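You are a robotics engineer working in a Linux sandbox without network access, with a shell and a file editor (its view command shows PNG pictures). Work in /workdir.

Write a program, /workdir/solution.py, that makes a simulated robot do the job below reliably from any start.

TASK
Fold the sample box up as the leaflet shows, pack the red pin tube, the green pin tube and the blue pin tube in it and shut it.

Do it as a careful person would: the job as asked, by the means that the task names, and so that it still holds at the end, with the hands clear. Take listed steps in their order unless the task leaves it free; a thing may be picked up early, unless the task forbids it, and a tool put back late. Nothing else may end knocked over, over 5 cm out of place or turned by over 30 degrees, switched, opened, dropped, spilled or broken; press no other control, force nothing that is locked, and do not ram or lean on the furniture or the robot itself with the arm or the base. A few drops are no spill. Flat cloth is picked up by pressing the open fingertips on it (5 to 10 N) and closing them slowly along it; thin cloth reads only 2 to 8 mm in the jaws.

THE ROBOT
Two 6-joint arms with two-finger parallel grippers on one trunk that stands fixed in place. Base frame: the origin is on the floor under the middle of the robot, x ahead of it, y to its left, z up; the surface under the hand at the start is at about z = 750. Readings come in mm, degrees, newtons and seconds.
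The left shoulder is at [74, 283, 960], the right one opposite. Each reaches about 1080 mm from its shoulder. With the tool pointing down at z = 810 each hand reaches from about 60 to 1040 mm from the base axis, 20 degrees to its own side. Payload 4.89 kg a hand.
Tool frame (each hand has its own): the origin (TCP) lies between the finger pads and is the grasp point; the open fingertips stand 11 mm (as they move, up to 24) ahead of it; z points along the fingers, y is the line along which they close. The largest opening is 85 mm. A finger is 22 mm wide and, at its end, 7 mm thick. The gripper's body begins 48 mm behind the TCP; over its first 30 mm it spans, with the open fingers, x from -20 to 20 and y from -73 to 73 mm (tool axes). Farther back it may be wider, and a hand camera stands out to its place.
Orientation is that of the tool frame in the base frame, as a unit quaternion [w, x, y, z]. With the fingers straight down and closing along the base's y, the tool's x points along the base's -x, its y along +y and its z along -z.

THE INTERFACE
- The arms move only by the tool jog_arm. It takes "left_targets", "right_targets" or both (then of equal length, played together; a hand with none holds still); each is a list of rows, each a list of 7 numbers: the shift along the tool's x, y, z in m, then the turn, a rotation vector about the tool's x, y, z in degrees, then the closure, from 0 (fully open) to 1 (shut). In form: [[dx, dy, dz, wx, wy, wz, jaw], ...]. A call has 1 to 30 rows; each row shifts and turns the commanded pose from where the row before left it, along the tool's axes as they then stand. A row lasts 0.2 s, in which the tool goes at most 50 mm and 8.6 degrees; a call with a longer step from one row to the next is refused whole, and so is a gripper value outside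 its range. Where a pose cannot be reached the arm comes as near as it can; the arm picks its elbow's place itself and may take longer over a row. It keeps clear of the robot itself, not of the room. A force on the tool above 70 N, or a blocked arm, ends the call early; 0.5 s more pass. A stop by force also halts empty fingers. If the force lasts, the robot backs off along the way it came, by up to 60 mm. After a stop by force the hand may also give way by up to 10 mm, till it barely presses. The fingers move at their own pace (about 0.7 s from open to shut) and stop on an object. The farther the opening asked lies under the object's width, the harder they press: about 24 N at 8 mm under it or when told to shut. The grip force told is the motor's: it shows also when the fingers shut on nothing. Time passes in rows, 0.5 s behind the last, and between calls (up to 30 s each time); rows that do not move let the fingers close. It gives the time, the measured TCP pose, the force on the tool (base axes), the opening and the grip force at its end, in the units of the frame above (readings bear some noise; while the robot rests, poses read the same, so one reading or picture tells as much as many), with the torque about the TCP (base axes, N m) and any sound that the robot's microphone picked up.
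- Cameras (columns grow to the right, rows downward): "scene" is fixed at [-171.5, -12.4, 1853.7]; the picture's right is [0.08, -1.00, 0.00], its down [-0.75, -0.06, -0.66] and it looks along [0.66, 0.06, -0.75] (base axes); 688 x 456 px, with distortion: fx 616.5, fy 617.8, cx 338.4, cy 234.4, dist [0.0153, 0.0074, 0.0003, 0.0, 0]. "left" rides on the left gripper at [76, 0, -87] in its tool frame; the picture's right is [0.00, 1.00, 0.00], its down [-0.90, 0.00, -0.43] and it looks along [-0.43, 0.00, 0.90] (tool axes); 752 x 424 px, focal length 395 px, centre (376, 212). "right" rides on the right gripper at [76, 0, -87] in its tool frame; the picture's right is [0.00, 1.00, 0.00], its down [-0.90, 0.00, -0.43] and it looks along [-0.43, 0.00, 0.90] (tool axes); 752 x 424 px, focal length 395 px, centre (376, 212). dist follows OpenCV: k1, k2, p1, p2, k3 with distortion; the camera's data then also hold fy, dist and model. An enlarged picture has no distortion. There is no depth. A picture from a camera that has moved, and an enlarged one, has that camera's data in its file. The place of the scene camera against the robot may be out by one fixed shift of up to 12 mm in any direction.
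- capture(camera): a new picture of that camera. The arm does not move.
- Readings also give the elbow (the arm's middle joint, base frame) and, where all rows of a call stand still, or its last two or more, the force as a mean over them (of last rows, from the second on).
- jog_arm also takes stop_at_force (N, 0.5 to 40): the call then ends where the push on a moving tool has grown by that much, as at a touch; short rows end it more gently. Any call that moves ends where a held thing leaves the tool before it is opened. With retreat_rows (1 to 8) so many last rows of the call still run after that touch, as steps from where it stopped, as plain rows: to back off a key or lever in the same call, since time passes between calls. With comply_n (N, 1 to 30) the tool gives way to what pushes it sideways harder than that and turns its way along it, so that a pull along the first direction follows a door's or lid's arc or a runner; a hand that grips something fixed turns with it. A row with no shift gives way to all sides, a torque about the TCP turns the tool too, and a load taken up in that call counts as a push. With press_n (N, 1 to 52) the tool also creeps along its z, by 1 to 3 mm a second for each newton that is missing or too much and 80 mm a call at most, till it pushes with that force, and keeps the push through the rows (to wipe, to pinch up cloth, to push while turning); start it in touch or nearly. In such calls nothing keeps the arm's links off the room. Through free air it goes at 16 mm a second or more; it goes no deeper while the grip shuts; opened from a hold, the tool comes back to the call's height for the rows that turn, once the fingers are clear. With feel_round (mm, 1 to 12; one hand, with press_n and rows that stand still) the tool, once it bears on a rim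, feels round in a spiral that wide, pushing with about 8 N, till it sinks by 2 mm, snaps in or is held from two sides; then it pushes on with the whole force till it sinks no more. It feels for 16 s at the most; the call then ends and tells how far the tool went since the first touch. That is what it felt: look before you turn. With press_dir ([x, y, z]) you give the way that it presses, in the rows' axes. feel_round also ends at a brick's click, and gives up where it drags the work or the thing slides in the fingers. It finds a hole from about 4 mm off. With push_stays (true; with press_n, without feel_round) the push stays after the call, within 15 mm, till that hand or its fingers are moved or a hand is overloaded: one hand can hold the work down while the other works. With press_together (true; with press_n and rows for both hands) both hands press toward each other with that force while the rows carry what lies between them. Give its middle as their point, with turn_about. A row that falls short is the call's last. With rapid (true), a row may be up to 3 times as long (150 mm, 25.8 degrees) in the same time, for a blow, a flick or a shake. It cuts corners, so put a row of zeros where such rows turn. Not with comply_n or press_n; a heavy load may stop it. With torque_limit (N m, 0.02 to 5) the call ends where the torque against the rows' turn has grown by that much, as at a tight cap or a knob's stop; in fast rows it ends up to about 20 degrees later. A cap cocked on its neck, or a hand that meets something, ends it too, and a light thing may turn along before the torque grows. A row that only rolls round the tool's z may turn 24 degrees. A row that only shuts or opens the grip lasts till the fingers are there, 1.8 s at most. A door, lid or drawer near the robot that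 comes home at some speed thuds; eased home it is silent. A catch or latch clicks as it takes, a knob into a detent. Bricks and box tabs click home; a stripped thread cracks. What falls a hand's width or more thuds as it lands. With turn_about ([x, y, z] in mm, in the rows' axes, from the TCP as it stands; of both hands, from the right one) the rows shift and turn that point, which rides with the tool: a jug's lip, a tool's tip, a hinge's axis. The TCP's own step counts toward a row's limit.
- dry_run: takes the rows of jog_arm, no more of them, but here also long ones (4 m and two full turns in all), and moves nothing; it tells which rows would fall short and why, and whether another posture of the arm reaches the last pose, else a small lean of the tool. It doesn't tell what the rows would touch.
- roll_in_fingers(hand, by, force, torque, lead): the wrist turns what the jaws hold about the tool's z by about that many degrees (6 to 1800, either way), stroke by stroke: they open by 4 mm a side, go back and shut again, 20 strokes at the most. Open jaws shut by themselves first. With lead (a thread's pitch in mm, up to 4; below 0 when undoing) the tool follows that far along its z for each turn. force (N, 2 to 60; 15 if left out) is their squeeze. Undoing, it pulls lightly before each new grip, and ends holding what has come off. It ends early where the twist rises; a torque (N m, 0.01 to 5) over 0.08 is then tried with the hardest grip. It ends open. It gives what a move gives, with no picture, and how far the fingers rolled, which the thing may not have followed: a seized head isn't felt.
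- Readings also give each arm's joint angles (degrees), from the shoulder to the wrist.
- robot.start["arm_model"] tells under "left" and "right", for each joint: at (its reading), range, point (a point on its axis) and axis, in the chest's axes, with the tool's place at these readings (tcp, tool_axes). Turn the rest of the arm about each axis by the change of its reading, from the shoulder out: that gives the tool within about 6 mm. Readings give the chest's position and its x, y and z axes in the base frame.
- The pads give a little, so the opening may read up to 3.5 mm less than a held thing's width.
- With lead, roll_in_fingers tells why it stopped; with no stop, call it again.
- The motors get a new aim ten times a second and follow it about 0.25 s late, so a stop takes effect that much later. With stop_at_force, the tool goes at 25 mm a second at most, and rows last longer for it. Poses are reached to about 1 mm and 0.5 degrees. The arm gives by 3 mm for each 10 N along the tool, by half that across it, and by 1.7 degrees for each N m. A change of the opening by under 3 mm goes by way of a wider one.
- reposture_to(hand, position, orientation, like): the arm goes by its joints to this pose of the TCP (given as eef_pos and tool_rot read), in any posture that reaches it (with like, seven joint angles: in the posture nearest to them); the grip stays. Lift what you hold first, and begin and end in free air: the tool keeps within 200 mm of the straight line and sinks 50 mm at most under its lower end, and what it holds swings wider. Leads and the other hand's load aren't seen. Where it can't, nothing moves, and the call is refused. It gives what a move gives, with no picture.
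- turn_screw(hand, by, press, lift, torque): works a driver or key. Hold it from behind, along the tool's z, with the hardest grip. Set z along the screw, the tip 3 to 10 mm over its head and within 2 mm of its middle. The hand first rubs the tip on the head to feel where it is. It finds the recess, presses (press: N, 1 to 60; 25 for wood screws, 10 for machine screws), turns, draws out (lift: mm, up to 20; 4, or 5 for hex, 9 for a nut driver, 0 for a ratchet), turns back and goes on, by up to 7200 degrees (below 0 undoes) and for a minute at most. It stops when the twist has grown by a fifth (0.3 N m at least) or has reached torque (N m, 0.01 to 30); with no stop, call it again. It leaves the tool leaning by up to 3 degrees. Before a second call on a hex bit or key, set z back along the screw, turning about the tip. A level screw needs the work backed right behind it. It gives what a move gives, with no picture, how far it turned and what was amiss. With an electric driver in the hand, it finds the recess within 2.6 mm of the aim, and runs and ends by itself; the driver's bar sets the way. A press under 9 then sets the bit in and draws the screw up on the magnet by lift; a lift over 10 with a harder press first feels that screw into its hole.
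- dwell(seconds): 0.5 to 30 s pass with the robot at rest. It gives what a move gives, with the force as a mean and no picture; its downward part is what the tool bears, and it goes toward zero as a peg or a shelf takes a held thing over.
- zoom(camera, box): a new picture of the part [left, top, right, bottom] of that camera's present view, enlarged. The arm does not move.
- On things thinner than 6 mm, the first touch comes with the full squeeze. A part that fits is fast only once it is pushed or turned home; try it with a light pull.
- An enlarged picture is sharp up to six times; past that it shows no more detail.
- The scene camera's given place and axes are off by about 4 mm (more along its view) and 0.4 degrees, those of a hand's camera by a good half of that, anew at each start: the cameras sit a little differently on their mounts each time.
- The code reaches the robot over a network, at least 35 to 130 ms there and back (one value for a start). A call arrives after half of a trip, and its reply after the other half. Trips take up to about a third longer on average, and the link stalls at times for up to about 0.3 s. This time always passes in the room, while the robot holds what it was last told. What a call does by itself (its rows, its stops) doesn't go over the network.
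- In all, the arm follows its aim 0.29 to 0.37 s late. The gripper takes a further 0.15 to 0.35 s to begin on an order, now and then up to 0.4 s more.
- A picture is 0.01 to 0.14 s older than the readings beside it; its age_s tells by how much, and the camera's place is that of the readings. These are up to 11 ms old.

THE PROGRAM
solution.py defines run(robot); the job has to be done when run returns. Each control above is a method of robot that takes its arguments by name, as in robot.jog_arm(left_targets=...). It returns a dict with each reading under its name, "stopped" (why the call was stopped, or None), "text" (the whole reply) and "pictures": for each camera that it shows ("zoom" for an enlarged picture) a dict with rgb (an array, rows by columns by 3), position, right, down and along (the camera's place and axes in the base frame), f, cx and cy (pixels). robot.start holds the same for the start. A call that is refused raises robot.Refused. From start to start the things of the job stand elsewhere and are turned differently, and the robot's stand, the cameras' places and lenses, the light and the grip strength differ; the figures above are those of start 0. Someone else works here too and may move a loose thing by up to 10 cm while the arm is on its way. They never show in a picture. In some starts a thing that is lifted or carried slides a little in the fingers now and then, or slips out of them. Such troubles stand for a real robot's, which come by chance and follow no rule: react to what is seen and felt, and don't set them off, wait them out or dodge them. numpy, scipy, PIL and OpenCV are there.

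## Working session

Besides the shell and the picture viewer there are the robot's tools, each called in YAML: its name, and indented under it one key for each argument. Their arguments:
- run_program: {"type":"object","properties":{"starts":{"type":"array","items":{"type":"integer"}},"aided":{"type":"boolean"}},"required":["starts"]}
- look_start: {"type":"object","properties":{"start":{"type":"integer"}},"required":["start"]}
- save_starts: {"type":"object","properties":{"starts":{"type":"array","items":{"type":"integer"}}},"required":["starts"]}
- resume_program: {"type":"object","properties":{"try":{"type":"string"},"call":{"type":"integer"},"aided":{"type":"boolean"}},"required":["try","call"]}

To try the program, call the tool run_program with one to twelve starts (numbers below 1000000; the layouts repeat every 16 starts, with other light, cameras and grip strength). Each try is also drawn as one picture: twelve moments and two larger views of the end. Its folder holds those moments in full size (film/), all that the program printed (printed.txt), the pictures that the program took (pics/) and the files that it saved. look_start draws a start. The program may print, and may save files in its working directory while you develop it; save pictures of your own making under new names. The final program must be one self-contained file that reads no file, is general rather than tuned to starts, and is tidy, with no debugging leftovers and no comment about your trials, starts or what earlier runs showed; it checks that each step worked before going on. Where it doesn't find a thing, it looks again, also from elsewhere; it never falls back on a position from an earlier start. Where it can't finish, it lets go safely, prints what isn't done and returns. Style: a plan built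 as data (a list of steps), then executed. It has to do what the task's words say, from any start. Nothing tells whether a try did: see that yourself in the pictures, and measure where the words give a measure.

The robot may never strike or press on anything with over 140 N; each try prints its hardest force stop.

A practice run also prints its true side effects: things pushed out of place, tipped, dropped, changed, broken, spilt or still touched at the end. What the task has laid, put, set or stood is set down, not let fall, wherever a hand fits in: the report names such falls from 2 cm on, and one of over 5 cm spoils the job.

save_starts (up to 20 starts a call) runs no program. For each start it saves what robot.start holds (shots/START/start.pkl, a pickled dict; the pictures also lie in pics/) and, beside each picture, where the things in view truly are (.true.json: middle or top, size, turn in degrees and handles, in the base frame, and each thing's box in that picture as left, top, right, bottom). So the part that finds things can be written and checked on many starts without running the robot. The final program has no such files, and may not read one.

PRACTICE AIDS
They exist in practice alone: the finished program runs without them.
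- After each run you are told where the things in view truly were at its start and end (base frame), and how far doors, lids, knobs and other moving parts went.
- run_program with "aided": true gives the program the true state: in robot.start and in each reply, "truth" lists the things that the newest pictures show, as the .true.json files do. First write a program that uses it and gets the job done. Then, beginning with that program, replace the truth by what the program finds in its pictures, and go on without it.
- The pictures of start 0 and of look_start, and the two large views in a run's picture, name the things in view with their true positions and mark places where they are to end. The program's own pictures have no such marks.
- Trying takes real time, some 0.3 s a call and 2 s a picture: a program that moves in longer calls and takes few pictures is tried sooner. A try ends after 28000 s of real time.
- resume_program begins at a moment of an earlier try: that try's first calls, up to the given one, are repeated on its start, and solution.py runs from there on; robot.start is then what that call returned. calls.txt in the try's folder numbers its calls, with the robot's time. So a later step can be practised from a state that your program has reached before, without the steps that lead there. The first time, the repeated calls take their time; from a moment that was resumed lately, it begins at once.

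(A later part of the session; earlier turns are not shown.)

```bash
cd /workdir; cat src/p1.py src/p2.py
```

```text
"""Fold the sample box, pack the three pin tubes in it and shut it.

Lengths are in mm, angles in degrees and poses are 4 x 4 matrices. A path is a
list of (tool pose, finger gap) pairs. The box frame has its origin on the table
under the middle of the base, x along the long side and y toward the lid.
"""
import itertools
import re
from collections import namedtuple

import cv2
import numpy as np
from scipy.optimize import least_squares
from scipy.spatial import cKDTree
from scipy.spatial.transform import Rotation

TABLE = 750.0
UP = np.array([0.0, 0.0, 1.0])
X_AXIS = np.array([1.0, 0.0, 0.0])
Y_AXIS = np.array([0.0, 1.0, 0.0])


class Trouble(Exception):
    """A step cannot go on as planned."""


# ---------------------------------------------------------------- geometry

def unit(v):
    return np.asarray(v, float) / np.linalg.norm(v)


def cross(a, b):
    return np.array([a[1] * b[2] - a[2] * b[1], a[2] * b[0] - a[0] * b[2], a[0] * b[1] - a[1] * b[0]])


def heading(angle):
    return np.array([np.cos(np.radians(angle)), np.sin(np.radians(angle))])


def bearing(v):
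    return np.degrees(np.arctan2(v[1], v[0]))


def wrap(angle):
    return (angle + 180) % 360 - 180


def spin(vector):
    return cv2.Rodrigues(np.radians(np.asarray(vector, float)))[0]


def turn_between(a, b):
    return Rotation.from_matrix(a[:3, :3].T @ b[:3, :3]).as_rotvec(degrees=True)


def pose(position=(0, 0, 0), axes=np.eye(3)):
    m = np.eye(4)
    m[:3, :3], m[:3, 3] = axes, position
    return m


def planar(x, y, yaw=0.0, z=0.0):
    return pose((x, y, z), spin(UP * yaw))


def lifted(m, height):
    return pose(UP * height) @ m


def carried(m, points):
    return np.asarray(points, float) @ m[:3, :3].T + m[:3, 3]


def seen_from(m, points):
    return (np.asarray(points, float) - m[:3, 3]) @ m[:3, :3]


def axes_of(z, x):
    z = unit(z)
    x = unit(x - z * (z @ x))
    return np.array([x, cross(z, x), z]).T


def leaning(azimuth, tilt):
    """Tool z when the wrist leans toward the azimuth."""
    cos, sin = heading(tilt)
    return -np.array([*(heading(azimuth) * sin), cos])


def with_point_at(position, axes, point):
    return pose(np.asarray(position, float) - axes @ point, axes)


ROLLS = (np.eye(4), planar(0, 0, 180))


def placed(path, frame, roll=ROLLS[0]):
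    return [(frame @ m @ roll, gap) for m, gap in path]


def some(items, count):
    return [items[i] for i in np.unique(np.linspace(0, len(items) - 1, count).round().astype(int))]


# ---------------------------------------------------------------- the robot's shape

SIGN = {"left": 1, "right": -1}
OTHER = {"left": "right", "right": "left"}
SHOULDER = {hand: np.array([60.0, 420.0 * s, 960.0]) for hand, s in SIGN.items()}
UPPER_ARM, FOREARM, WRIST_OFFSET, WRIST_LINK, HAND_LENGTH = 425.0, 392.0, 134.0, 100.0, 242.0
OPEN = 85.0
FINGER_HALF_WIDTH = 11.0
FINGER_PROFILE = ((0.0, 0.0), (4.9, 0.0), (12.3, 7.5))  # (out from the pad, back from the tip)
ASIDE = {hand: pose((430, 400 * s, 1080), axes_of(-UP, -X_AXIS)) for hand, s in SIGN.items()}

Posture = namedtuple("Posture", "reach margin roll link spheres")


def tip_length(gap):
    """How far the fingertips stand ahead of the TCP."""
    return np.sqrt(57.1 ** 2 - (gap / 2 - 6) ** 2) - 33.0


TIP = np.array([0.0, 0.0, tip_length(0)])
TIP_CORNERS = np.array([(x * half, y * out, -back) for x in (-1, 1) for y in (-1, 1)
                        for half, (out, back) in zip((FINGER_HALF_WIDTH, 7), FINGER_PROFILE[1:])])


def hand_spheres(gap):
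    tip, half = tip_length(gap), gap / 2
    finger = np.array([(0, half + 3, tip - 9, 11), (0, half + 5, tip - 28, 13), (0, half + 17, tip - 46, 17),
                       (0, 0.3 * gap + 36, tip - 67, 18), (0, 0.12 * gap + 52, -62 - 0.28 * gap, 17),
                       (0, 20, -85, 25)])
    body = [(0, 0, -62, 25), (0, 0, -120, 41), (0, 0, -160, 41), (0, 0, -200, 42), (0, 0, -242, 48),
            (0, 0, -270, 42), (-40, 0, -100, 25), (82, 0, -98, 24), (55, 0, -110, 12)]
    return np.vstack([finger, finger * (1, -1, 1, 1), body])


def posture(hand, m, gap=0.0):
    """The elbow-up posture for a tool pose: spare reach, least spare of all limits, and covering spheres."""
    s, z, shoulder = SIGN[hand], m[:3, 2], SHOULDER[hand]
    wrist = m[:3, 3] - HAND_LENGTH * z
    span = (wrist - shoulder)[:2]
    skew = np.degrees(np.arcsin(min(1.0, WRIST_OFFSET / np.hypot(*span))))
    ahead = np.array([*heading(bearing(span) + s * skew), 0])
    across = cross(UP, ahead)
    link = unit(cross(z, across))
    knuckle = wrist - WRIST_LINK * link
    end = knuckle + s * WRIST_OFFSET * across
    length = np.linalg.norm(end - shoulder)
    along = min(UPPER_ARM, (length ** 2 + UPPER_ARM ** 2 - FOREARM ** 2) / (2 * length))
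    line = (end - shoulder) / length
    elbow = shoulder + along * line + np.sqrt(max(0.0, UPPER_ARM ** 2 - along ** 2)) * cross(line, across)
    roll = bearing((-link @ m[:3, 0], link @ m[:3, 1]))
    reach = min(UPPER_ARM + FOREARM - 5 - length, length - 150)
    margin = min(reach, 175 - abs(roll), 78 - abs(np.degrees(np.arcsin(z @ across))))
    arm = [((knuckle + wrist) / 2, 42), (knuckle, 48), (knuckle - 25 * s * across, 42), ((knuckle + end) / 2, 42),
           (end, 48), (elbow, 62), (elbow - 138 * s * across, 65)]
    arm += [(elbow + (end - elbow) * k / 7, 42) for k in range(1, 7)]
    spheres = hand_spheres(gap)
    spheres[:, :3] = carried(m, spheres[:, :3])
    return Posture(reach, margin, roll, link, np.vstack([spheres, [(*p, r) for p, r in arm]]))


def clearance(a, b):
    return (np.linalg.norm(a[:, None, :3] - b[None, :, :3], axis=2) - a[:, None, 3] - b[None, :, 3]).min()


def hand_distance(m, points):
    """Least distance from a shut hand, taken as rounded slabs, to the points."""
    if len(points) == 0:
        return np.inf
    slabs = np.array([  # x range, two (|y|, z) ends, radius
        (-11, 11, 3, 21, 3, -11, 3), (-7, 7, 8, 13, 8, -16, 4.8), (-14.5, 14.5, 7, -20, 26, -25, 7),
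        (-17.5, 17.5, 26, -25, 54, -60, 7), (-19.5, 19.5, 9, -30, 13, -76, 6), (-12, 12, 0, -66, 15, -85, 22),
        (-10, 10, 30, -80, 54, -60, 8), (-37.5, 37.5, 0, -135, 0, -260, 37.5), (-30, 30, 0, -108, 30, -108, 8),
        (-53, -28, 0, -96, 0, -104, 18), (63, 100, 0, -95, 0, -100, 17)])
    local = seen_from(m, points)
    offset = np.c_[abs(local[:, 1]), local[:, 2]][:, None] - slabs[:, 2:4]
    run = slabs[:, 4:6] - slabs[:, 2:4]
    share = np.clip((offset * run).sum(-1) / (run * run).sum(-1), 0, 1)
    radial = np.linalg.norm(offset - share[..., None] * run, axis=-1) - slabs[:, 6]
    axial = np.maximum(slabs[:, 0] - local[:, :1], local[:, :1] - slabs[:, 1])
    return np.hypot(np.maximum(radial, 0), np.maximum(axial, 0)).min()


def glide(hand, a, b):
    """Poses on the straight line from a to b that roll the way the wrist's range allows."""
    first, last = posture(hand, a).roll, posture(hand, b).roll
    count = int(max(abs(last - first) / 15, np.linalg.norm(a[:3, 3] - b[:3, 3]) / 75)) + 1
    poses = []
    for share in np.arange(1, count) / count:
        position, z = a[:3, 3] + (b - a)[:3, 3] * share, unit(a[:3, 2] + (b - a)[:3, 2] * share)
        link = posture(hand, pose(position, axes_of(z, X_AXIS))).link
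        poses.append(pose(position, axes_of(z, -link)) @ planar(0, 0, first + (last - first) * share))
    return poses + [b]


class Arms:
    """Turns paths into jog rows and keeps track of the commanded poses."""

    def __init__(self, robot):
        self.robot = robot
        self.reading = robot.dwell(seconds=0.5)
        self.aim = {hand: self.measured(hand) for hand in SIGN}
        self.gap = {hand: float(np.clip(self.opening(hand), 0, OPEN)) for hand in SIGN}
        self.clicks = 0

    def measured(self, hand):
        w, x, y, z = self.reading[hand + "_tool_rot"]
        return pose(self.reading[hand + "_eef_pos"], Rotation.from_quat([x, y, z, w]).as_matrix())

    def opening(self, hand):
        return self.reading[hand + "_finger_gap"]

    def force(self, hand):
        return np.array(self.reading[hand + "_force"])

    def spheres(self, hand):
        return posture(hand, self.aim[hand], self.gap[hand]).spheres

    def note(self, reading):
        self.reading = reading
        self.clicks += sum(line.count("click") for line in reading["text"].splitlines() if line.startswith("heard"))

    def wait(self, seconds):
        self.note(self.robot.dwell(seconds=seconds))

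    def grip(self, hand, gap):
        self.move({hand: [(self.aim[hand], gap)] * 3})

    def shift(self, hand, by, step=8):
        self.move({hand: [(pose(by) @ self.aim[hand], self.gap[hand])] * 2}, step)

    def settle(self, hand):
        """In free air, drop the error that has built up between the aim and the true pose."""
        here = self.measured(hand)
        if np.linalg.norm(turn_between(here, self.aim[hand])) < 0.6:
            here[:3, :3] = self.aim[hand][:3, :3]
        self.aim[hand] = here

    def subdivided(self, paths, step, turn):
        now = {hand: (self.aim[hand], self.gap[hand]) for hand in paths}
        rows = []
        for i in range(max(map(len, paths.values()))):
            goal = {hand: path[min(i, len(path) - 1)] for hand, path in paths.items()}
            legs = {hand: ((goal[hand][0] - m)[:3, 3], turn_between(m, goal[hand][0]), goal[hand][1] - gap)
                    for hand, (m, gap) in now.items()}
            count = 1 + int(max(max(np.linalg.norm(shift) / step, np.linalg.norm(twist) / turn)
                                for shift, twist, _ in legs.values()))
            for share in np.arange(1, count + 1) / count:
                rows.append({hand: (pose(shift * share) @ now[hand][0] @ pose(axes=spin(twist * share)),
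                                    now[hand][1] + widen * share) for hand, (shift, twist, widen) in legs.items()})
            now = goal
        return rows

    def move(self, paths, step=40, turn=8, carrying=False, **options):
        """Play the hands' paths together. Returns whether they were followed to the end."""
        rows = self.subdivided(paths, step, turn)
        while rows:
            targets = {hand + "_targets": [] for hand in paths}
            for row in rows[:30]:
                for hand, (m, gap) in row.items():
                    shift, twist = seen_from(self.aim[hand], m[:3, 3]) / 1000, turn_between(self.aim[hand], m)
                    closure = np.clip(1 - gap / OPEN, 0, 1)
                    targets[hand + "_targets"].append([float(v) for v in (*shift, *twist, closure)])
                    self.aim[hand], self.gap[hand] = m, gap
            self.note(self.robot.jog_arm(**targets, **options))
            done, why = 30, self.reading["stopped"]
            if why:
                for hand in paths:
                    self.aim[hand] = self.measured(hand)
                row = re.search(r"row (\d+)", why)
                if carrying or "left the tool" not in why:
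                    return False
                done = int(row.group(1)) if row else 30
            rows = rows[done:]
        return True


# ---------------------------------------------------------------- the box

CARD = 3.0
HALF_LENGTH, HALF_WIDTH = 96.5, 56.6
SIDE, WALL, WALL_TOP, INNER_WALL, LID, WING, FLAP = 37.6, 38.0, 6.7, 35.6, 102.9, 29.7, 28.9
RIM = WALL + CARD
BLANK_MIDDLE = np.array([0.0, 43.0, 0.0])
TUBE_LENGTH, TUBE_WIDTH, SLEEVE_LENGTH = 160.0, 20.0, 84.0

Panel = namedtuple("Panel", "parent hinge outline")


def mirrored(points):
    return [(-x, y) for x, y in reversed(points)]


def build_panels():
    """The flat blank. A hinge frame has x pointing from the crease out over its panel."""
    def panel(parent, x, y, direction, outline):
        return Panel(parent, planar(x, y, direction), np.array(outline, float))

    def across(parent, y, half):
        return panel(parent, 0, y, 90 * np.sign(y), half + mirrored(half))

    panels = {
        "base": across(None, 0, [(96.5, -56.6), (96.5, 56.6)]),
        "front wall": across("base", -56.6, [(97.8, -94.7), (97.8, -56.6)]),
        "wall top": across("front wall", -94.7, [(93, -101.4), (93.2, -94.7)]),
        "inner wall": across("wall top", -101.4, [(35.7, -137), (37.3, -140), (68.5, -140), (70.5, -137),
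                                                  (90.5, -137), (93, -101.4)]),
        "back wall": across("base", 56.6, [(96.3, 56.6), (96.3, 94.6)]),
        "lid": across("back wall", 94.6, [(92.6, 94.6), (92.6, 197.5)]),
        "flap": across("lid", 197.5, [(87, 197.5), (76, 226.4)])}
    for end, s, turned in (("right", 1, list), ("left", -1, mirrored)):
        side = end + " side"
        panels[side] = panel("base", 96.5 * s, 0, 90 - 90 * s,
                             turned([(96.5, -54.5), (134.2, -54.5), (134.2, 54.5), (96.5, 54.5)]))
        panels[end + " front ear"] = panel(side, 116 * s, -53.1, -90, turned(
            [(99.5, -53.1), (99.5, -102), (122.3, -102), (132.3, -82.5), (132.3, -53.1)]))
        panels[end + " back ear"] = panel(side, 116 * s, 53.1, 90, turned(
            [(99.5, 53.1), (132.3, 53.1), (132.3, 79), (122.3, 98.5), (99.5, 98.5)]))
        panels[end + " wing"] = panel("lid", 92 * s, 155, 90 - 90 * s, turned(
            [(92, 101.3), (99, 102.7), (106, 108), (113, 117), (121.7, 133), (121.7, 178.5), (92, 190)]))
    return panels


def rim_samples(outline, spacing=4.0):
    """Points along an anticlockwise outline, and the outward normals there."""
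    points, normals = [], []
    for a, b in zip(outline, np.roll(outline, -1, axis=0)):
        count = int(np.linalg.norm(b - a) / spacing) + 1
        points += [(*(a + (b - a) * (k + 0.5) / count), 0) for k in range(count)]
        normals += [unit([b[1] - a[1], a[0] - b[0], 0])] * count
    return np.array(points), np.array(normals)


def face_samples(outline, spacing=9.0):
    grid = itertools.product(*(np.arange(lo + 6, hi, spacing) for lo, hi in zip(outline.min(0), outline.max(0))))
    inside = [(x, y, 0) for x, y in grid if cv2.pointPolygonTest(np.float32(outline), (x, y), True) > 3]
    return np.vstack([rim_samples(outline)[0], np.reshape(inside, (-1, 3))])


PANELS = build_panels()
RIMS = {name: rim_samples(panel.outline) for name, panel in PANELS.items()}
FACES = {name: face_samples(panel.outline) for name, panel in PANELS.items()}


class Box(namedtuple("Box", "place angles")):
    """Where the box lies (x, y, yaw) and how far each crease is folded."""

    @property
    def frame(self):
        return planar(*self.place, z=TABLE)

    @property
    def middle(self):
        return carried(self.frame, BLANK_MIDDLE)

    def at(self, place):
        return Box(np.array(place, float), self.angles)

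    def centred(self, middle, yaw):
        return self.at((*(middle[:2] - (spin(UP * yaw) @ BLANK_MIDDLE)[:2]), yaw))

    def folded(self, angles):
        return Box(self.place, {**self.angles, **angles})

    def panel_poses(self):
        poses = {"base": lifted(self.frame, CARD / 2)}
        for name, (parent, hinge, _) in PANELS.items():
            if parent:
                crease, fold = hinge[:3, 3], spin(-hinge[:3, 1] * self.angles[name])
                poses[name] = poses[parent] @ with_point_at(crease, fold, crease)
        return poses

    def points(self):
        return np.vstack([carried(m, FACES[name]) for name, m in self.panel_poses().items()])

    def raised_points(self):
        points = self.points()
        return points[points[:, 2] > TABLE + 7]

    def faces(self):
        return [carried(m, np.c_[PANELS[name].outline, np.full(len(PANELS[name].outline), z)])
                for name, m in self.panel_poses().items() for z in (-CARD / 2, CARD / 2)]


FLAT = Box(np.zeros(3), dict.fromkeys(PANELS, 0.0))
```

```bash
cd /workdir; cat src/p3.py src/t_collect.py dev/v2.py
```

```text
# ---------------------------------------------------------------- seeing

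CAMERA = np.array([76.0, 0.0, -87.0])
COLOURS = ("red", "green", "blue")


def viewpoint(target, offset, behind):
    """Tool pose that puts the camera at target + offset, looking past the open fingers at the target."""
    axes = axes_of(-np.asarray(offset, float), np.array([*heading(behind), 0])) @ spin(Y_AXIS * 21)
    return with_point_at(np.add(target, offset), axes, CAMERA)


def sample(image, pixels):
    pixels = np.float32(pixels)
    values = cv2.remap(image, pixels.reshape(len(pixels), -1, 2), None, cv2.INTER_LINEAR)
    return values.reshape(pixels.shape[:-1] + image.shape[2:])


class Picture:
    """A hand camera's picture, balanced so that the table is grey."""

    def __init__(self, hand, data, mounts, spheres):
        self.hand, self.mounts = hand, mounts
        self.nominal = pose(data["position"], axes_of(data["along"], np.array(data["right"])))
        self.focal, self.centre = data["f"], np.array([data["cx"], data["cy"]]) - 0.5
        self.shape = data["rgb"].shape[:2]
        self.free = np.zeros(self.shape, np.float32)
        self.free[2:-2, 2:-2] = 1
        for sphere, depth in zip(spheres, seen_from(self.nominal, spheres[:, :3])[:, 2]):
            if depth > sphere[3] + 20:
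                u, v = self.project(sphere[:3])
                cv2.circle(self.free, (int(u), int(v)), int(self.focal * (sphere[3] + 2) / depth), 0, -1)
        rgb = cv2.GaussianBlur(np.float32(data["rgb"]), (0, 0), 0.6) + 6
        ratio = rgb[self.free > 0][::7]
        ratio = ratio / ratio[:, 1:2]
        warmth = ratio[:, 0] / ratio[:, 2]
        self.rgb = rgb / np.median(ratio[warmth < np.percentile(warmth, 45)], axis=0)
        red, green, blue = np.log(self.rgb).transpose(2, 0, 1)
        self.warmth, self.tint, self.light = red - blue, green - (red + blue) / 2, green
        self.card = np.clip((self.warmth - 0.1) / 0.2, 0, 1) * (self.tint > -0.03) * (self.tint < 0.2)

    @property
    def camera(self):
        mount = self.mounts[self.hand]
        return self.nominal @ pose(mount[:3], spin(mount[3:]))

    def project(self, points):
        local = seen_from(self.camera, points)
        return self.focal * local[..., :2] / np.maximum(local[..., 2:], 20) + self.centre

    def on_plane(self, pixels, height):
        camera = self.camera
        rays = np.c_[(np.asarray(pixels, float) - self.centre) / self.focal, np.ones(len(pixels))] @ camera[:3, :3].T
        return camera[:3, 3] + rays * (height - camera[2, 3]) / np.minimum(rays[:, 2:], -0.05)

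    def silhouette(self, faces):
        mask = np.zeros(self.shape, np.float32)
        corners = np.int32(self.project(np.vstack(faces)) * 16)
        for face in np.split(corners, np.cumsum([len(face) for face in faces])[:-1]):
            cv2.fillPoly(mask, [face], 1, cv2.LINE_8, 4)
        return mask


def table_grid(middle, half, cell):
    steps = np.arange(-half, half + cell / 2, cell)
    x, y = np.meshgrid(middle[0] + steps, middle[1] + steps, indexing="ij")
    return np.dstack([x, y, np.full(x.shape, TABLE + CARD)])


def search_box(pictures, box, radius):
    """Coarse place of a box with known folds: card inside its outline, none just outside."""
    cell, half = 5.0, 260
    grid = table_grid(box.middle, radius + half, cell)
    maps = [sample((2 * p.card - 1) * p.free, p.project(grid)) for p in pictures]
    patches = [p.project(table_grid(box.middle, half, cell)) for p in pictures]
    found = []
    for yaw in range(-180, 180, 3):
        faces, score = box.centred(box.middle, yaw).faces(), 0
        for picture, seen, patch in zip(pictures, maps, patches):
            inside = sample(picture.silhouette(faces), patch)
            band = np.ones((9, 9), np.uint8)
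            template = 2 * inside - cv2.dilate(inside, band) - 0.7 * cv2.erode(inside, band)
            score = score + cv2.matchTemplate(seen, template, cv2.TM_CCORR)
        i, j = np.unravel_index(score.argmax(), score.shape)
        found.append((score[i, j], yaw, box.middle[:2] + cell * np.array([i, j]) - radius))
    _, yaw, middle = max(found, key=lambda item: item[0])
    return box.centred(middle, yaw)


def match_outline(picture, box, span):
    """Pairs points of the box's outline with the card's edge in the picture.

    Returns the points (per panel, in the flat blank), the edge pixels, the outline's normals
    there, and how many points were in view.
    """
    mask, offsets = picture.silhouette(box.faces()), np.arange(-span - 2, span + 2.1, 0.5)
    excess = np.float32(picture.rgb[..., 0] - picture.rgb[..., 2]) * (picture.tint > -0.05)
    points, pixels, directions, in_view = {}, [np.zeros((0, 2))], [np.zeros((0, 2))], 0
    for name, m in box.panel_poses().items():
        rim, outward = RIMS[name]
        at, ahead, out, over = picture.project(carried(m, [rim, rim + np.cross(UP, outward), rim + outward, rim + UP]))
        normal = (ahead - at)[:, ::-1] * (1, -1)
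        normal *= (np.sign(((out - at) * normal).sum(1)) / (np.linalg.norm(normal, axis=1) + 1e-9))[:, None]
        face = np.sign(((over - at) * normal).sum(1))[:, None] * CARD / 2
        lines = (at + (over - at) * face)[:, None] + offsets[:, None] * normal[:, None]
        shown = (sample(mask, lines[:, offsets >= 1.5]).max(1) < 0.6) & (sample(picture.free, lines).min(1) > 0.9)
        profile, card = sample(excess, lines), sample(picture.card, lines)
        drop = (profile[:, 2:-6] - profile[:, 6:-2]) * (card[:, :-8] > 0.5) * (card[:, 8:] < 0.5)
        good = shown & (drop.max(1) > 8)
        weight = np.maximum(drop[good] - 0.6 * drop[good].max(1, keepdims=True), 0)
        pixels.append((lines[good, 4:-4] * weight[..., None]).sum(1) / weight.sum(1, keepdims=True))
        points[name] = (rim + UP * face)[good]
        directions.append(normal[good])
        in_view += shown.sum()
    return points, np.vstack(pixels), np.vstack(directions), in_view


def refine_box(pictures, box, calibrate=False):
    """Fits place and folds to the card's outline. Returns the box and the share of its outline that fits.

    With calibrate, the cameras' places on their mounts are fitted too.
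    """
    creases = [name for name, angle in box.angles.items() if angle]
    mounts, hands = pictures[0].mounts, list(SIGN) if calibrate else []
    prior = np.r_[box.place, [box.angles[name] for name in creases], np.zeros(6 * len(hands))]
    spread = np.r_[30, 30, 10, np.full(len(creases), 3.0), [1, 1, 1, 0.15, 0.15, 0.15] * len(hands)]

    def unpacked(values):
        mounts.update(zip(hands, values[3 + len(creases):].reshape(-1, 6)))
        return box.at(values[:3]).folded(dict(zip(creases, values[3:])))

    def misses(values):
        poses, parts = unpacked(values).panel_poses(), [(values - prior) / spread]
        for picture, (points, pixels, normals, _) in zip(pictures, matches):
            model = picture.project(np.vstack([carried(poses[name], p) for name, p in points.items()]))
            parts.append(((model - pixels) * normals).sum(1))
        return np.concatenate(parts)

    values = prior
    for span in (10, 5, 3):
        matches = [match_outline(picture, unpacked(values), span) for picture in pictures]
        values = least_squares(misses, values, loss="cauchy", f_scale=span / 4, x_scale="jac", max_nfev=15).x
    fitting = (abs(misses(values)[len(prior):]) < 1.5).sum()
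    return unpacked(values), fitting / max(60, sum(match[3] for match in matches))


class Leaflet:
    """The leaflet's stand. Its frame has x along the foot, to the robot's left, and y over the free table."""

    DEPTH, HEIGHT = 195.0, 270.0

    def __init__(self, ends, start):
        self.frame = planar(*ends.mean(0), bearing(ends[1] - ends[0]), TABLE)
        self.half = np.linalg.norm(ends[1] - ends[0]) / 2
        if seen_from(self.frame, start)[1] < 0:
            self.frame = self.frame @ ROLLS[1]

    def clearance(self, spheres):
        """From the stand, taken as a wedge, and from the wall that may be right behind it."""
        x, y, z = seen_from(self.frame, spheres[:, :3]).T
        front = np.maximum((y * self.HEIGHT + z * self.DEPTH) / np.hypot(self.HEIGHT, self.DEPTH), z - self.HEIGHT)
        stand = np.hypot(np.maximum(front, 0), np.maximum(abs(x) - self.half, 0))
        return (np.minimum(stand, y + self.DEPTH - 20) - spheres[:, 3]).min()


def find_leaflet(pictures, box):
    """The foot is the white edge that all views put at the same place on the table and that faces the box."""
    cell = 3.0
    grid = table_grid(box.middle, 660, cell)
    white, views = 0, 0
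    for picture in pictures:
        on_card = (picture.silhouette(box.faces()) * picture.free) > 0
        if on_card.sum() < 500:
            continue
        bright = picture.light > np.median(picture.light[on_card]) + 0.08
        paper = np.float32(bright & (abs(picture.warmth) < 0.16))
        pixels = picture.project(grid)
        white = white + sample(paper * picture.free, pixels)
        views = views + sample(picture.free, pixels)
    agreed = np.uint8((white > 0.65 * views) & (views > 1.5))
    agreed = cv2.morphologyEx(agreed, cv2.MORPH_CLOSE, np.ones((3, 3), np.uint8))
    bare = np.float32((white < 0.35 * views) & (views > 0.5))
    edge = np.argwhere(agreed > cv2.erode(agreed, np.ones((3, 3), np.uint8)))
    if len(edge) < 50:
        return None
    offsets = grid[edge[:, 0], edge[:, 1], :2] - box.middle[:2]
    foot = offsets[:0]
    for direction in range(-180, 180):
        normal = heading(direction)
        near = offsets[sample(bare, (edge - 3 * normal)[:, ::-1]) > 0.9]
        counts = np.histogram(near @ normal, np.arange(120, 520, 2.0))[0]
        line = near[abs(near @ normal - 121 - 2 * np.convolve(counts, np.ones(3), "same").argmax()) < 4]
        foot = max(foot, line, key=len)
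    if len(foot) * cell < 200:
        return None
    along = np.linalg.svd(foot - foot.mean(0), full_matrices=False)[2][0]
    spots = np.sort((foot - foot.mean(0)) @ along)
    spots = max(np.split(spots, np.flatnonzero(np.diff(spots) > 60) + 1), key=len)
    return Leaflet(box.middle[:2] + foot.mean(0) + np.outer(spots[[0, -1]], along), box.middle)


def tube_mask(picture, colour):
    red, green, blue = np.log(picture.rgb).transpose(2, 0, 1)
    lead = {"red": red - green - 0.2, "green": green - np.maximum(red, blue) + 0.1, "blue": blue - red - 0.1}[colour]
    if colour == "blue":
        lead = lead * (blue > green + 0.1)
    return np.uint8(lead > 0.27)


def find_tube(picture, colour, floor=TABLE):
    """A tube's frame on the floor under its middle, x toward the coloured half, and a cost for the sighting."""
    mask = cv2.morphologyEx(tube_mask(picture, colour), cv2.MORPH_CLOSE, np.ones((5, 5), np.uint8))
    blobs = cv2.findContours(mask, cv2.RETR_EXTERNAL, cv2.CHAIN_APPROX_NONE)[0]
    blobs = sorted((blob[:, 0] for blob in blobs if cv2.contourArea(blob) > 12), key=len, reverse=True)
    if not blobs:
        return None
    flats = [picture.on_plane(blob, floor + 0.75 * TUBE_WIDTH)[:, :2] for blob in blobs]
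    near = [np.linalg.norm(flat.mean(0) - flats[0].mean(0)) < SLEEVE_LENGTH for flat in flats]
    rim, flat = (np.vstack(list(itertools.compress(parts, near))) for parts in (blobs, flats))
    if sample(picture.free, rim).min() < 0.9:
        return None
    sleeve = np.array(list(itertools.product((-SLEEVE_LENGTH / 2, SLEEVE_LENGTH / 2),
                                             (-TUBE_WIDTH / 2, TUBE_WIDTH / 2), (0, TUBE_WIDTH))))
    directions = heading(np.arange(0, 360, 6))
    extent = (rim @ directions).max(0)

    def misses(place):
        miss = (picture.project(carried(planar(*place, z=floor), sleeve)) @ directions).max(0) - extent
        return miss - np.clip(miss.mean(), 0, 1.5)

    axis = np.linalg.svd(flat - flat.mean(0), full_matrices=False)[2][0]
    fit = least_squares(misses, [*flat.mean(0), bearing(axis)])
    pixel = np.linalg.norm(picture.camera[:3, 3] - (*fit.x[:2], floor)) / picture.focal
    error = np.sqrt(np.mean(fit.fun ** 2)) * pixel
    if error > 3:
        return None

    def clear_half(frame):
        """How plainly the bare half, with its pin, shows as streaks along the tube."""
        strip = [[(x, y, TUBE_WIDTH / 2) for y in np.arange(-9, 9.1, 1.5)] for x in range(-66, -14, 3)]
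        steps = np.diff(sample(picture.light, picture.project(carried(frame, strip))), axis=1)
        return abs(np.median(steps, axis=0)).sum()

    frames = [planar(*fit.x, z=floor) @ roll @ planar((SLEEVE_LENGTH - TUBE_LENGTH) / 2, 0) for roll in ROLLS]
    frames.sort(key=clear_half)
    doubt = 0.2 / (clear_half(frames[1]) - clear_half(frames[0]) + 0.01)
    return frames[1], pixel + error + doubt


import pickle,sys
np.set_printoptions(precision=1, suppress=True, linewidth=200)
CAMERA=np.array([76.,0,-87])
def viewpoint(target, offset, back):
    return with_point_at(np.add(target,offset), axes_of(-np.asarray(offset,float), np.array([*heading(back),0]))@spin(Y_AXIS*17), CAMERA)
def standing(p,axes):
    return with_point_at(np.asarray(p,float)-UP*(TIP_CORNERS@axes[2]).min(),axes,TIP)
def run(robot):
    sys.stdout=open('log.txt','w')
    a=Arms(robot); pics=[]; tr={}
    def go(P,g=OPEN):
        a.move({h:[(m,g) for m in glide(h,a.aim[h],M)+[M,M]] for h,M in P.items()})
        for h in P: print(h,round(posture(h,P[h]).margin),a.measured(h)[:3,3]-P[h][:3,3],a.reading['stopped']); a.settle(h)
    def shot(h):
        r=robot.capture(camera=h); pics.append(dict(r['pictures'][h],hand=h,truth=r['truth'],tool={k:a.measured(k) for k in SIGN},gaps=dict(a.gap)))
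        for t in r['truth']: tr[t['name']]=t
    D=axes_of(-UP,-X_AXIS)
    go({'left':pose((640,260,1220),D),'right':pose((430,-130,1220),D)}); shot('left'); shot('right')
    def box(): b=tr['sample box']; return planar(*b['centre'][:2],b['yaw'],750)@planar(0,43)
    C=box()[:3,3]
    V=lambda C:{h:viewpoint(C,(-130,190*s,400),180) for h,s in SIGN.items()}
    for h,s in SIGN.items():
        go({OTHER[h]:ASIDE[OTHER[h]]})
        b0=bearing(SHOULDER[h]-C)
        for d in (-75,75):
            go({h:viewpoint(C,(*(heading(b0)*70+heading(b0+d)*90),380),b0+d)}); shot(h)
    go({'right':V(C)['right']}); go(V(C)); shot('left'); shot('right')
    for turn,tilt,depth in ((40,25,10),(-40,25,5),(40,0,10)):
        B=box(); C=B[:3,3]; sh=np.array([-30,20,0])
        def P(h,f,z):
            s=SIGN[h]; zz=leaning(bearing(SHOULDER[h]-C)-30*s,tilt); ax=axes_of(zz,-X_AXIS if tilt==0 else cross(zz,UP)*s)
            return lifted(standing(C+sh*f+[*(85*s*heading(90+turn*(f-.5))),3],ax),z)
        mg=min(posture(h,P(h,f,0)).margin for h in SIGN for f in (0,1)); cl=min(clearance(*[posture(h,P(h,f,0)).spheres for h in SIGN]) for f in (0,1))
        print('margin',mg,'clear',cl)
        if mg<3 or cl<0: continue
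        go({h:P(h,0,30) for h in SIGN},0)
        a.move({h:[(P(h,0,z),0) for z in (4,-depth,-depth)] for h in SIGN},8)
        for fs in ((.1,.2,.3,.4,.5),(.6,.7,.8,.9,1)):
            a.move({h:[(P(h,f,-depth),0) for f in fs] for h in SIGN},8); print([a.force(h) for h in SIGN])
        a.move({h:[(P(h,1,30),0)] for h in SIGN},15)
        go(V(C)); shot('left'); B1=box(); print('RESULT',turn,tilt,depth,'got',(B1-B)[:2,3],turn_between(B,B1)[2])
    pickle.dump(pics,open('pics.pkl','wb')); sys.stdout.close(); sys.stdout=sys.__stdout__
import pickle,glob,time
exec(''.join(open(f'/workdir/src/p{i}.py').read() for i in (1,2,3)))
np.set_printoptions(precision=1, suppress=True, linewidth=200)
def load(p,mounts): return Picture(p['hand'],p,mounts,np.vstack([posture(h,p['tool'][h],p['gaps'][h]).spheres for h in SIGN]))
ims=[]
for d in sorted(glob.glob('/workdir/runs/034*')):
    P=pickle.load(open(d+'/pics.pkl','rb')); mounts={h:np.zeros(6) for h in SIGN}; t0=time.time()
    pics=[load(p,mounts) for p in P[:8]]; T={t['name']:t for q in P[:8] for t in q['truth']}; b=T['sample box']
    B=search_box(pics[:2],FLAT.at((700,50,0)),350); t1=time.time()
    B1,q1=refine_box(pics[:2],B); B2,q2=refine_box(pics,B1,True); t2=time.time()
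    tr=np.array([*b['centre'][:2],b['yaw']])
    print(d[-2:],B.place-tr,B1.place-tr,round(q1,2),B2.place-tr,round(q2,2),[ (mounts[h][:3].round(1).tolist(),mounts[h][3:].round(2).tolist()) for h in SIGN],round(t1-t0,1),round(t2-t1,1))
    print('    single',np.abs([refine_box([p],B2)[0].place-B2.place for p in pics]).max(0).round(2))
    L=find_leaflet(pics,B2); l=T['leaflet']
    print('    leaflet',L and (seen_from(L.frame,l['centre']),round(wrap(bearing(L.frame[:2,0])-l['yaw']-180),1),round(L.half)),round(time.time()-t2,1))
    for c in COLOURS:
        t=T[c+' pin tube']; F=planar(*t['centre'][:2],t['yaw'],750); out=''
        for p in pics:
            r=find_tube(p,c)
            if r: out+=f" {seen_from(F,r[0][:3,3])[:2]} {wrap(bearing(r[0][:2,0])-t['yaw']):.0f} c{r[1]:.1f};"
        print('    ',c,out)
    for p in (pics[1],pics[4]): ims.append(cv2.resize(np.uint8(np.clip(p.rgb[:,:,::-1]*(.5+.5*p.free[...,None])+60*p.card[...,None]*[1,0,0]+(1-p.free[...,None])*[0,0,50],0,255)),(400,226)))
cv2.imwrite('v.png',np.vstack([np.hstack(ims[i:i+4]) for i in range(0,8,4)]))
```

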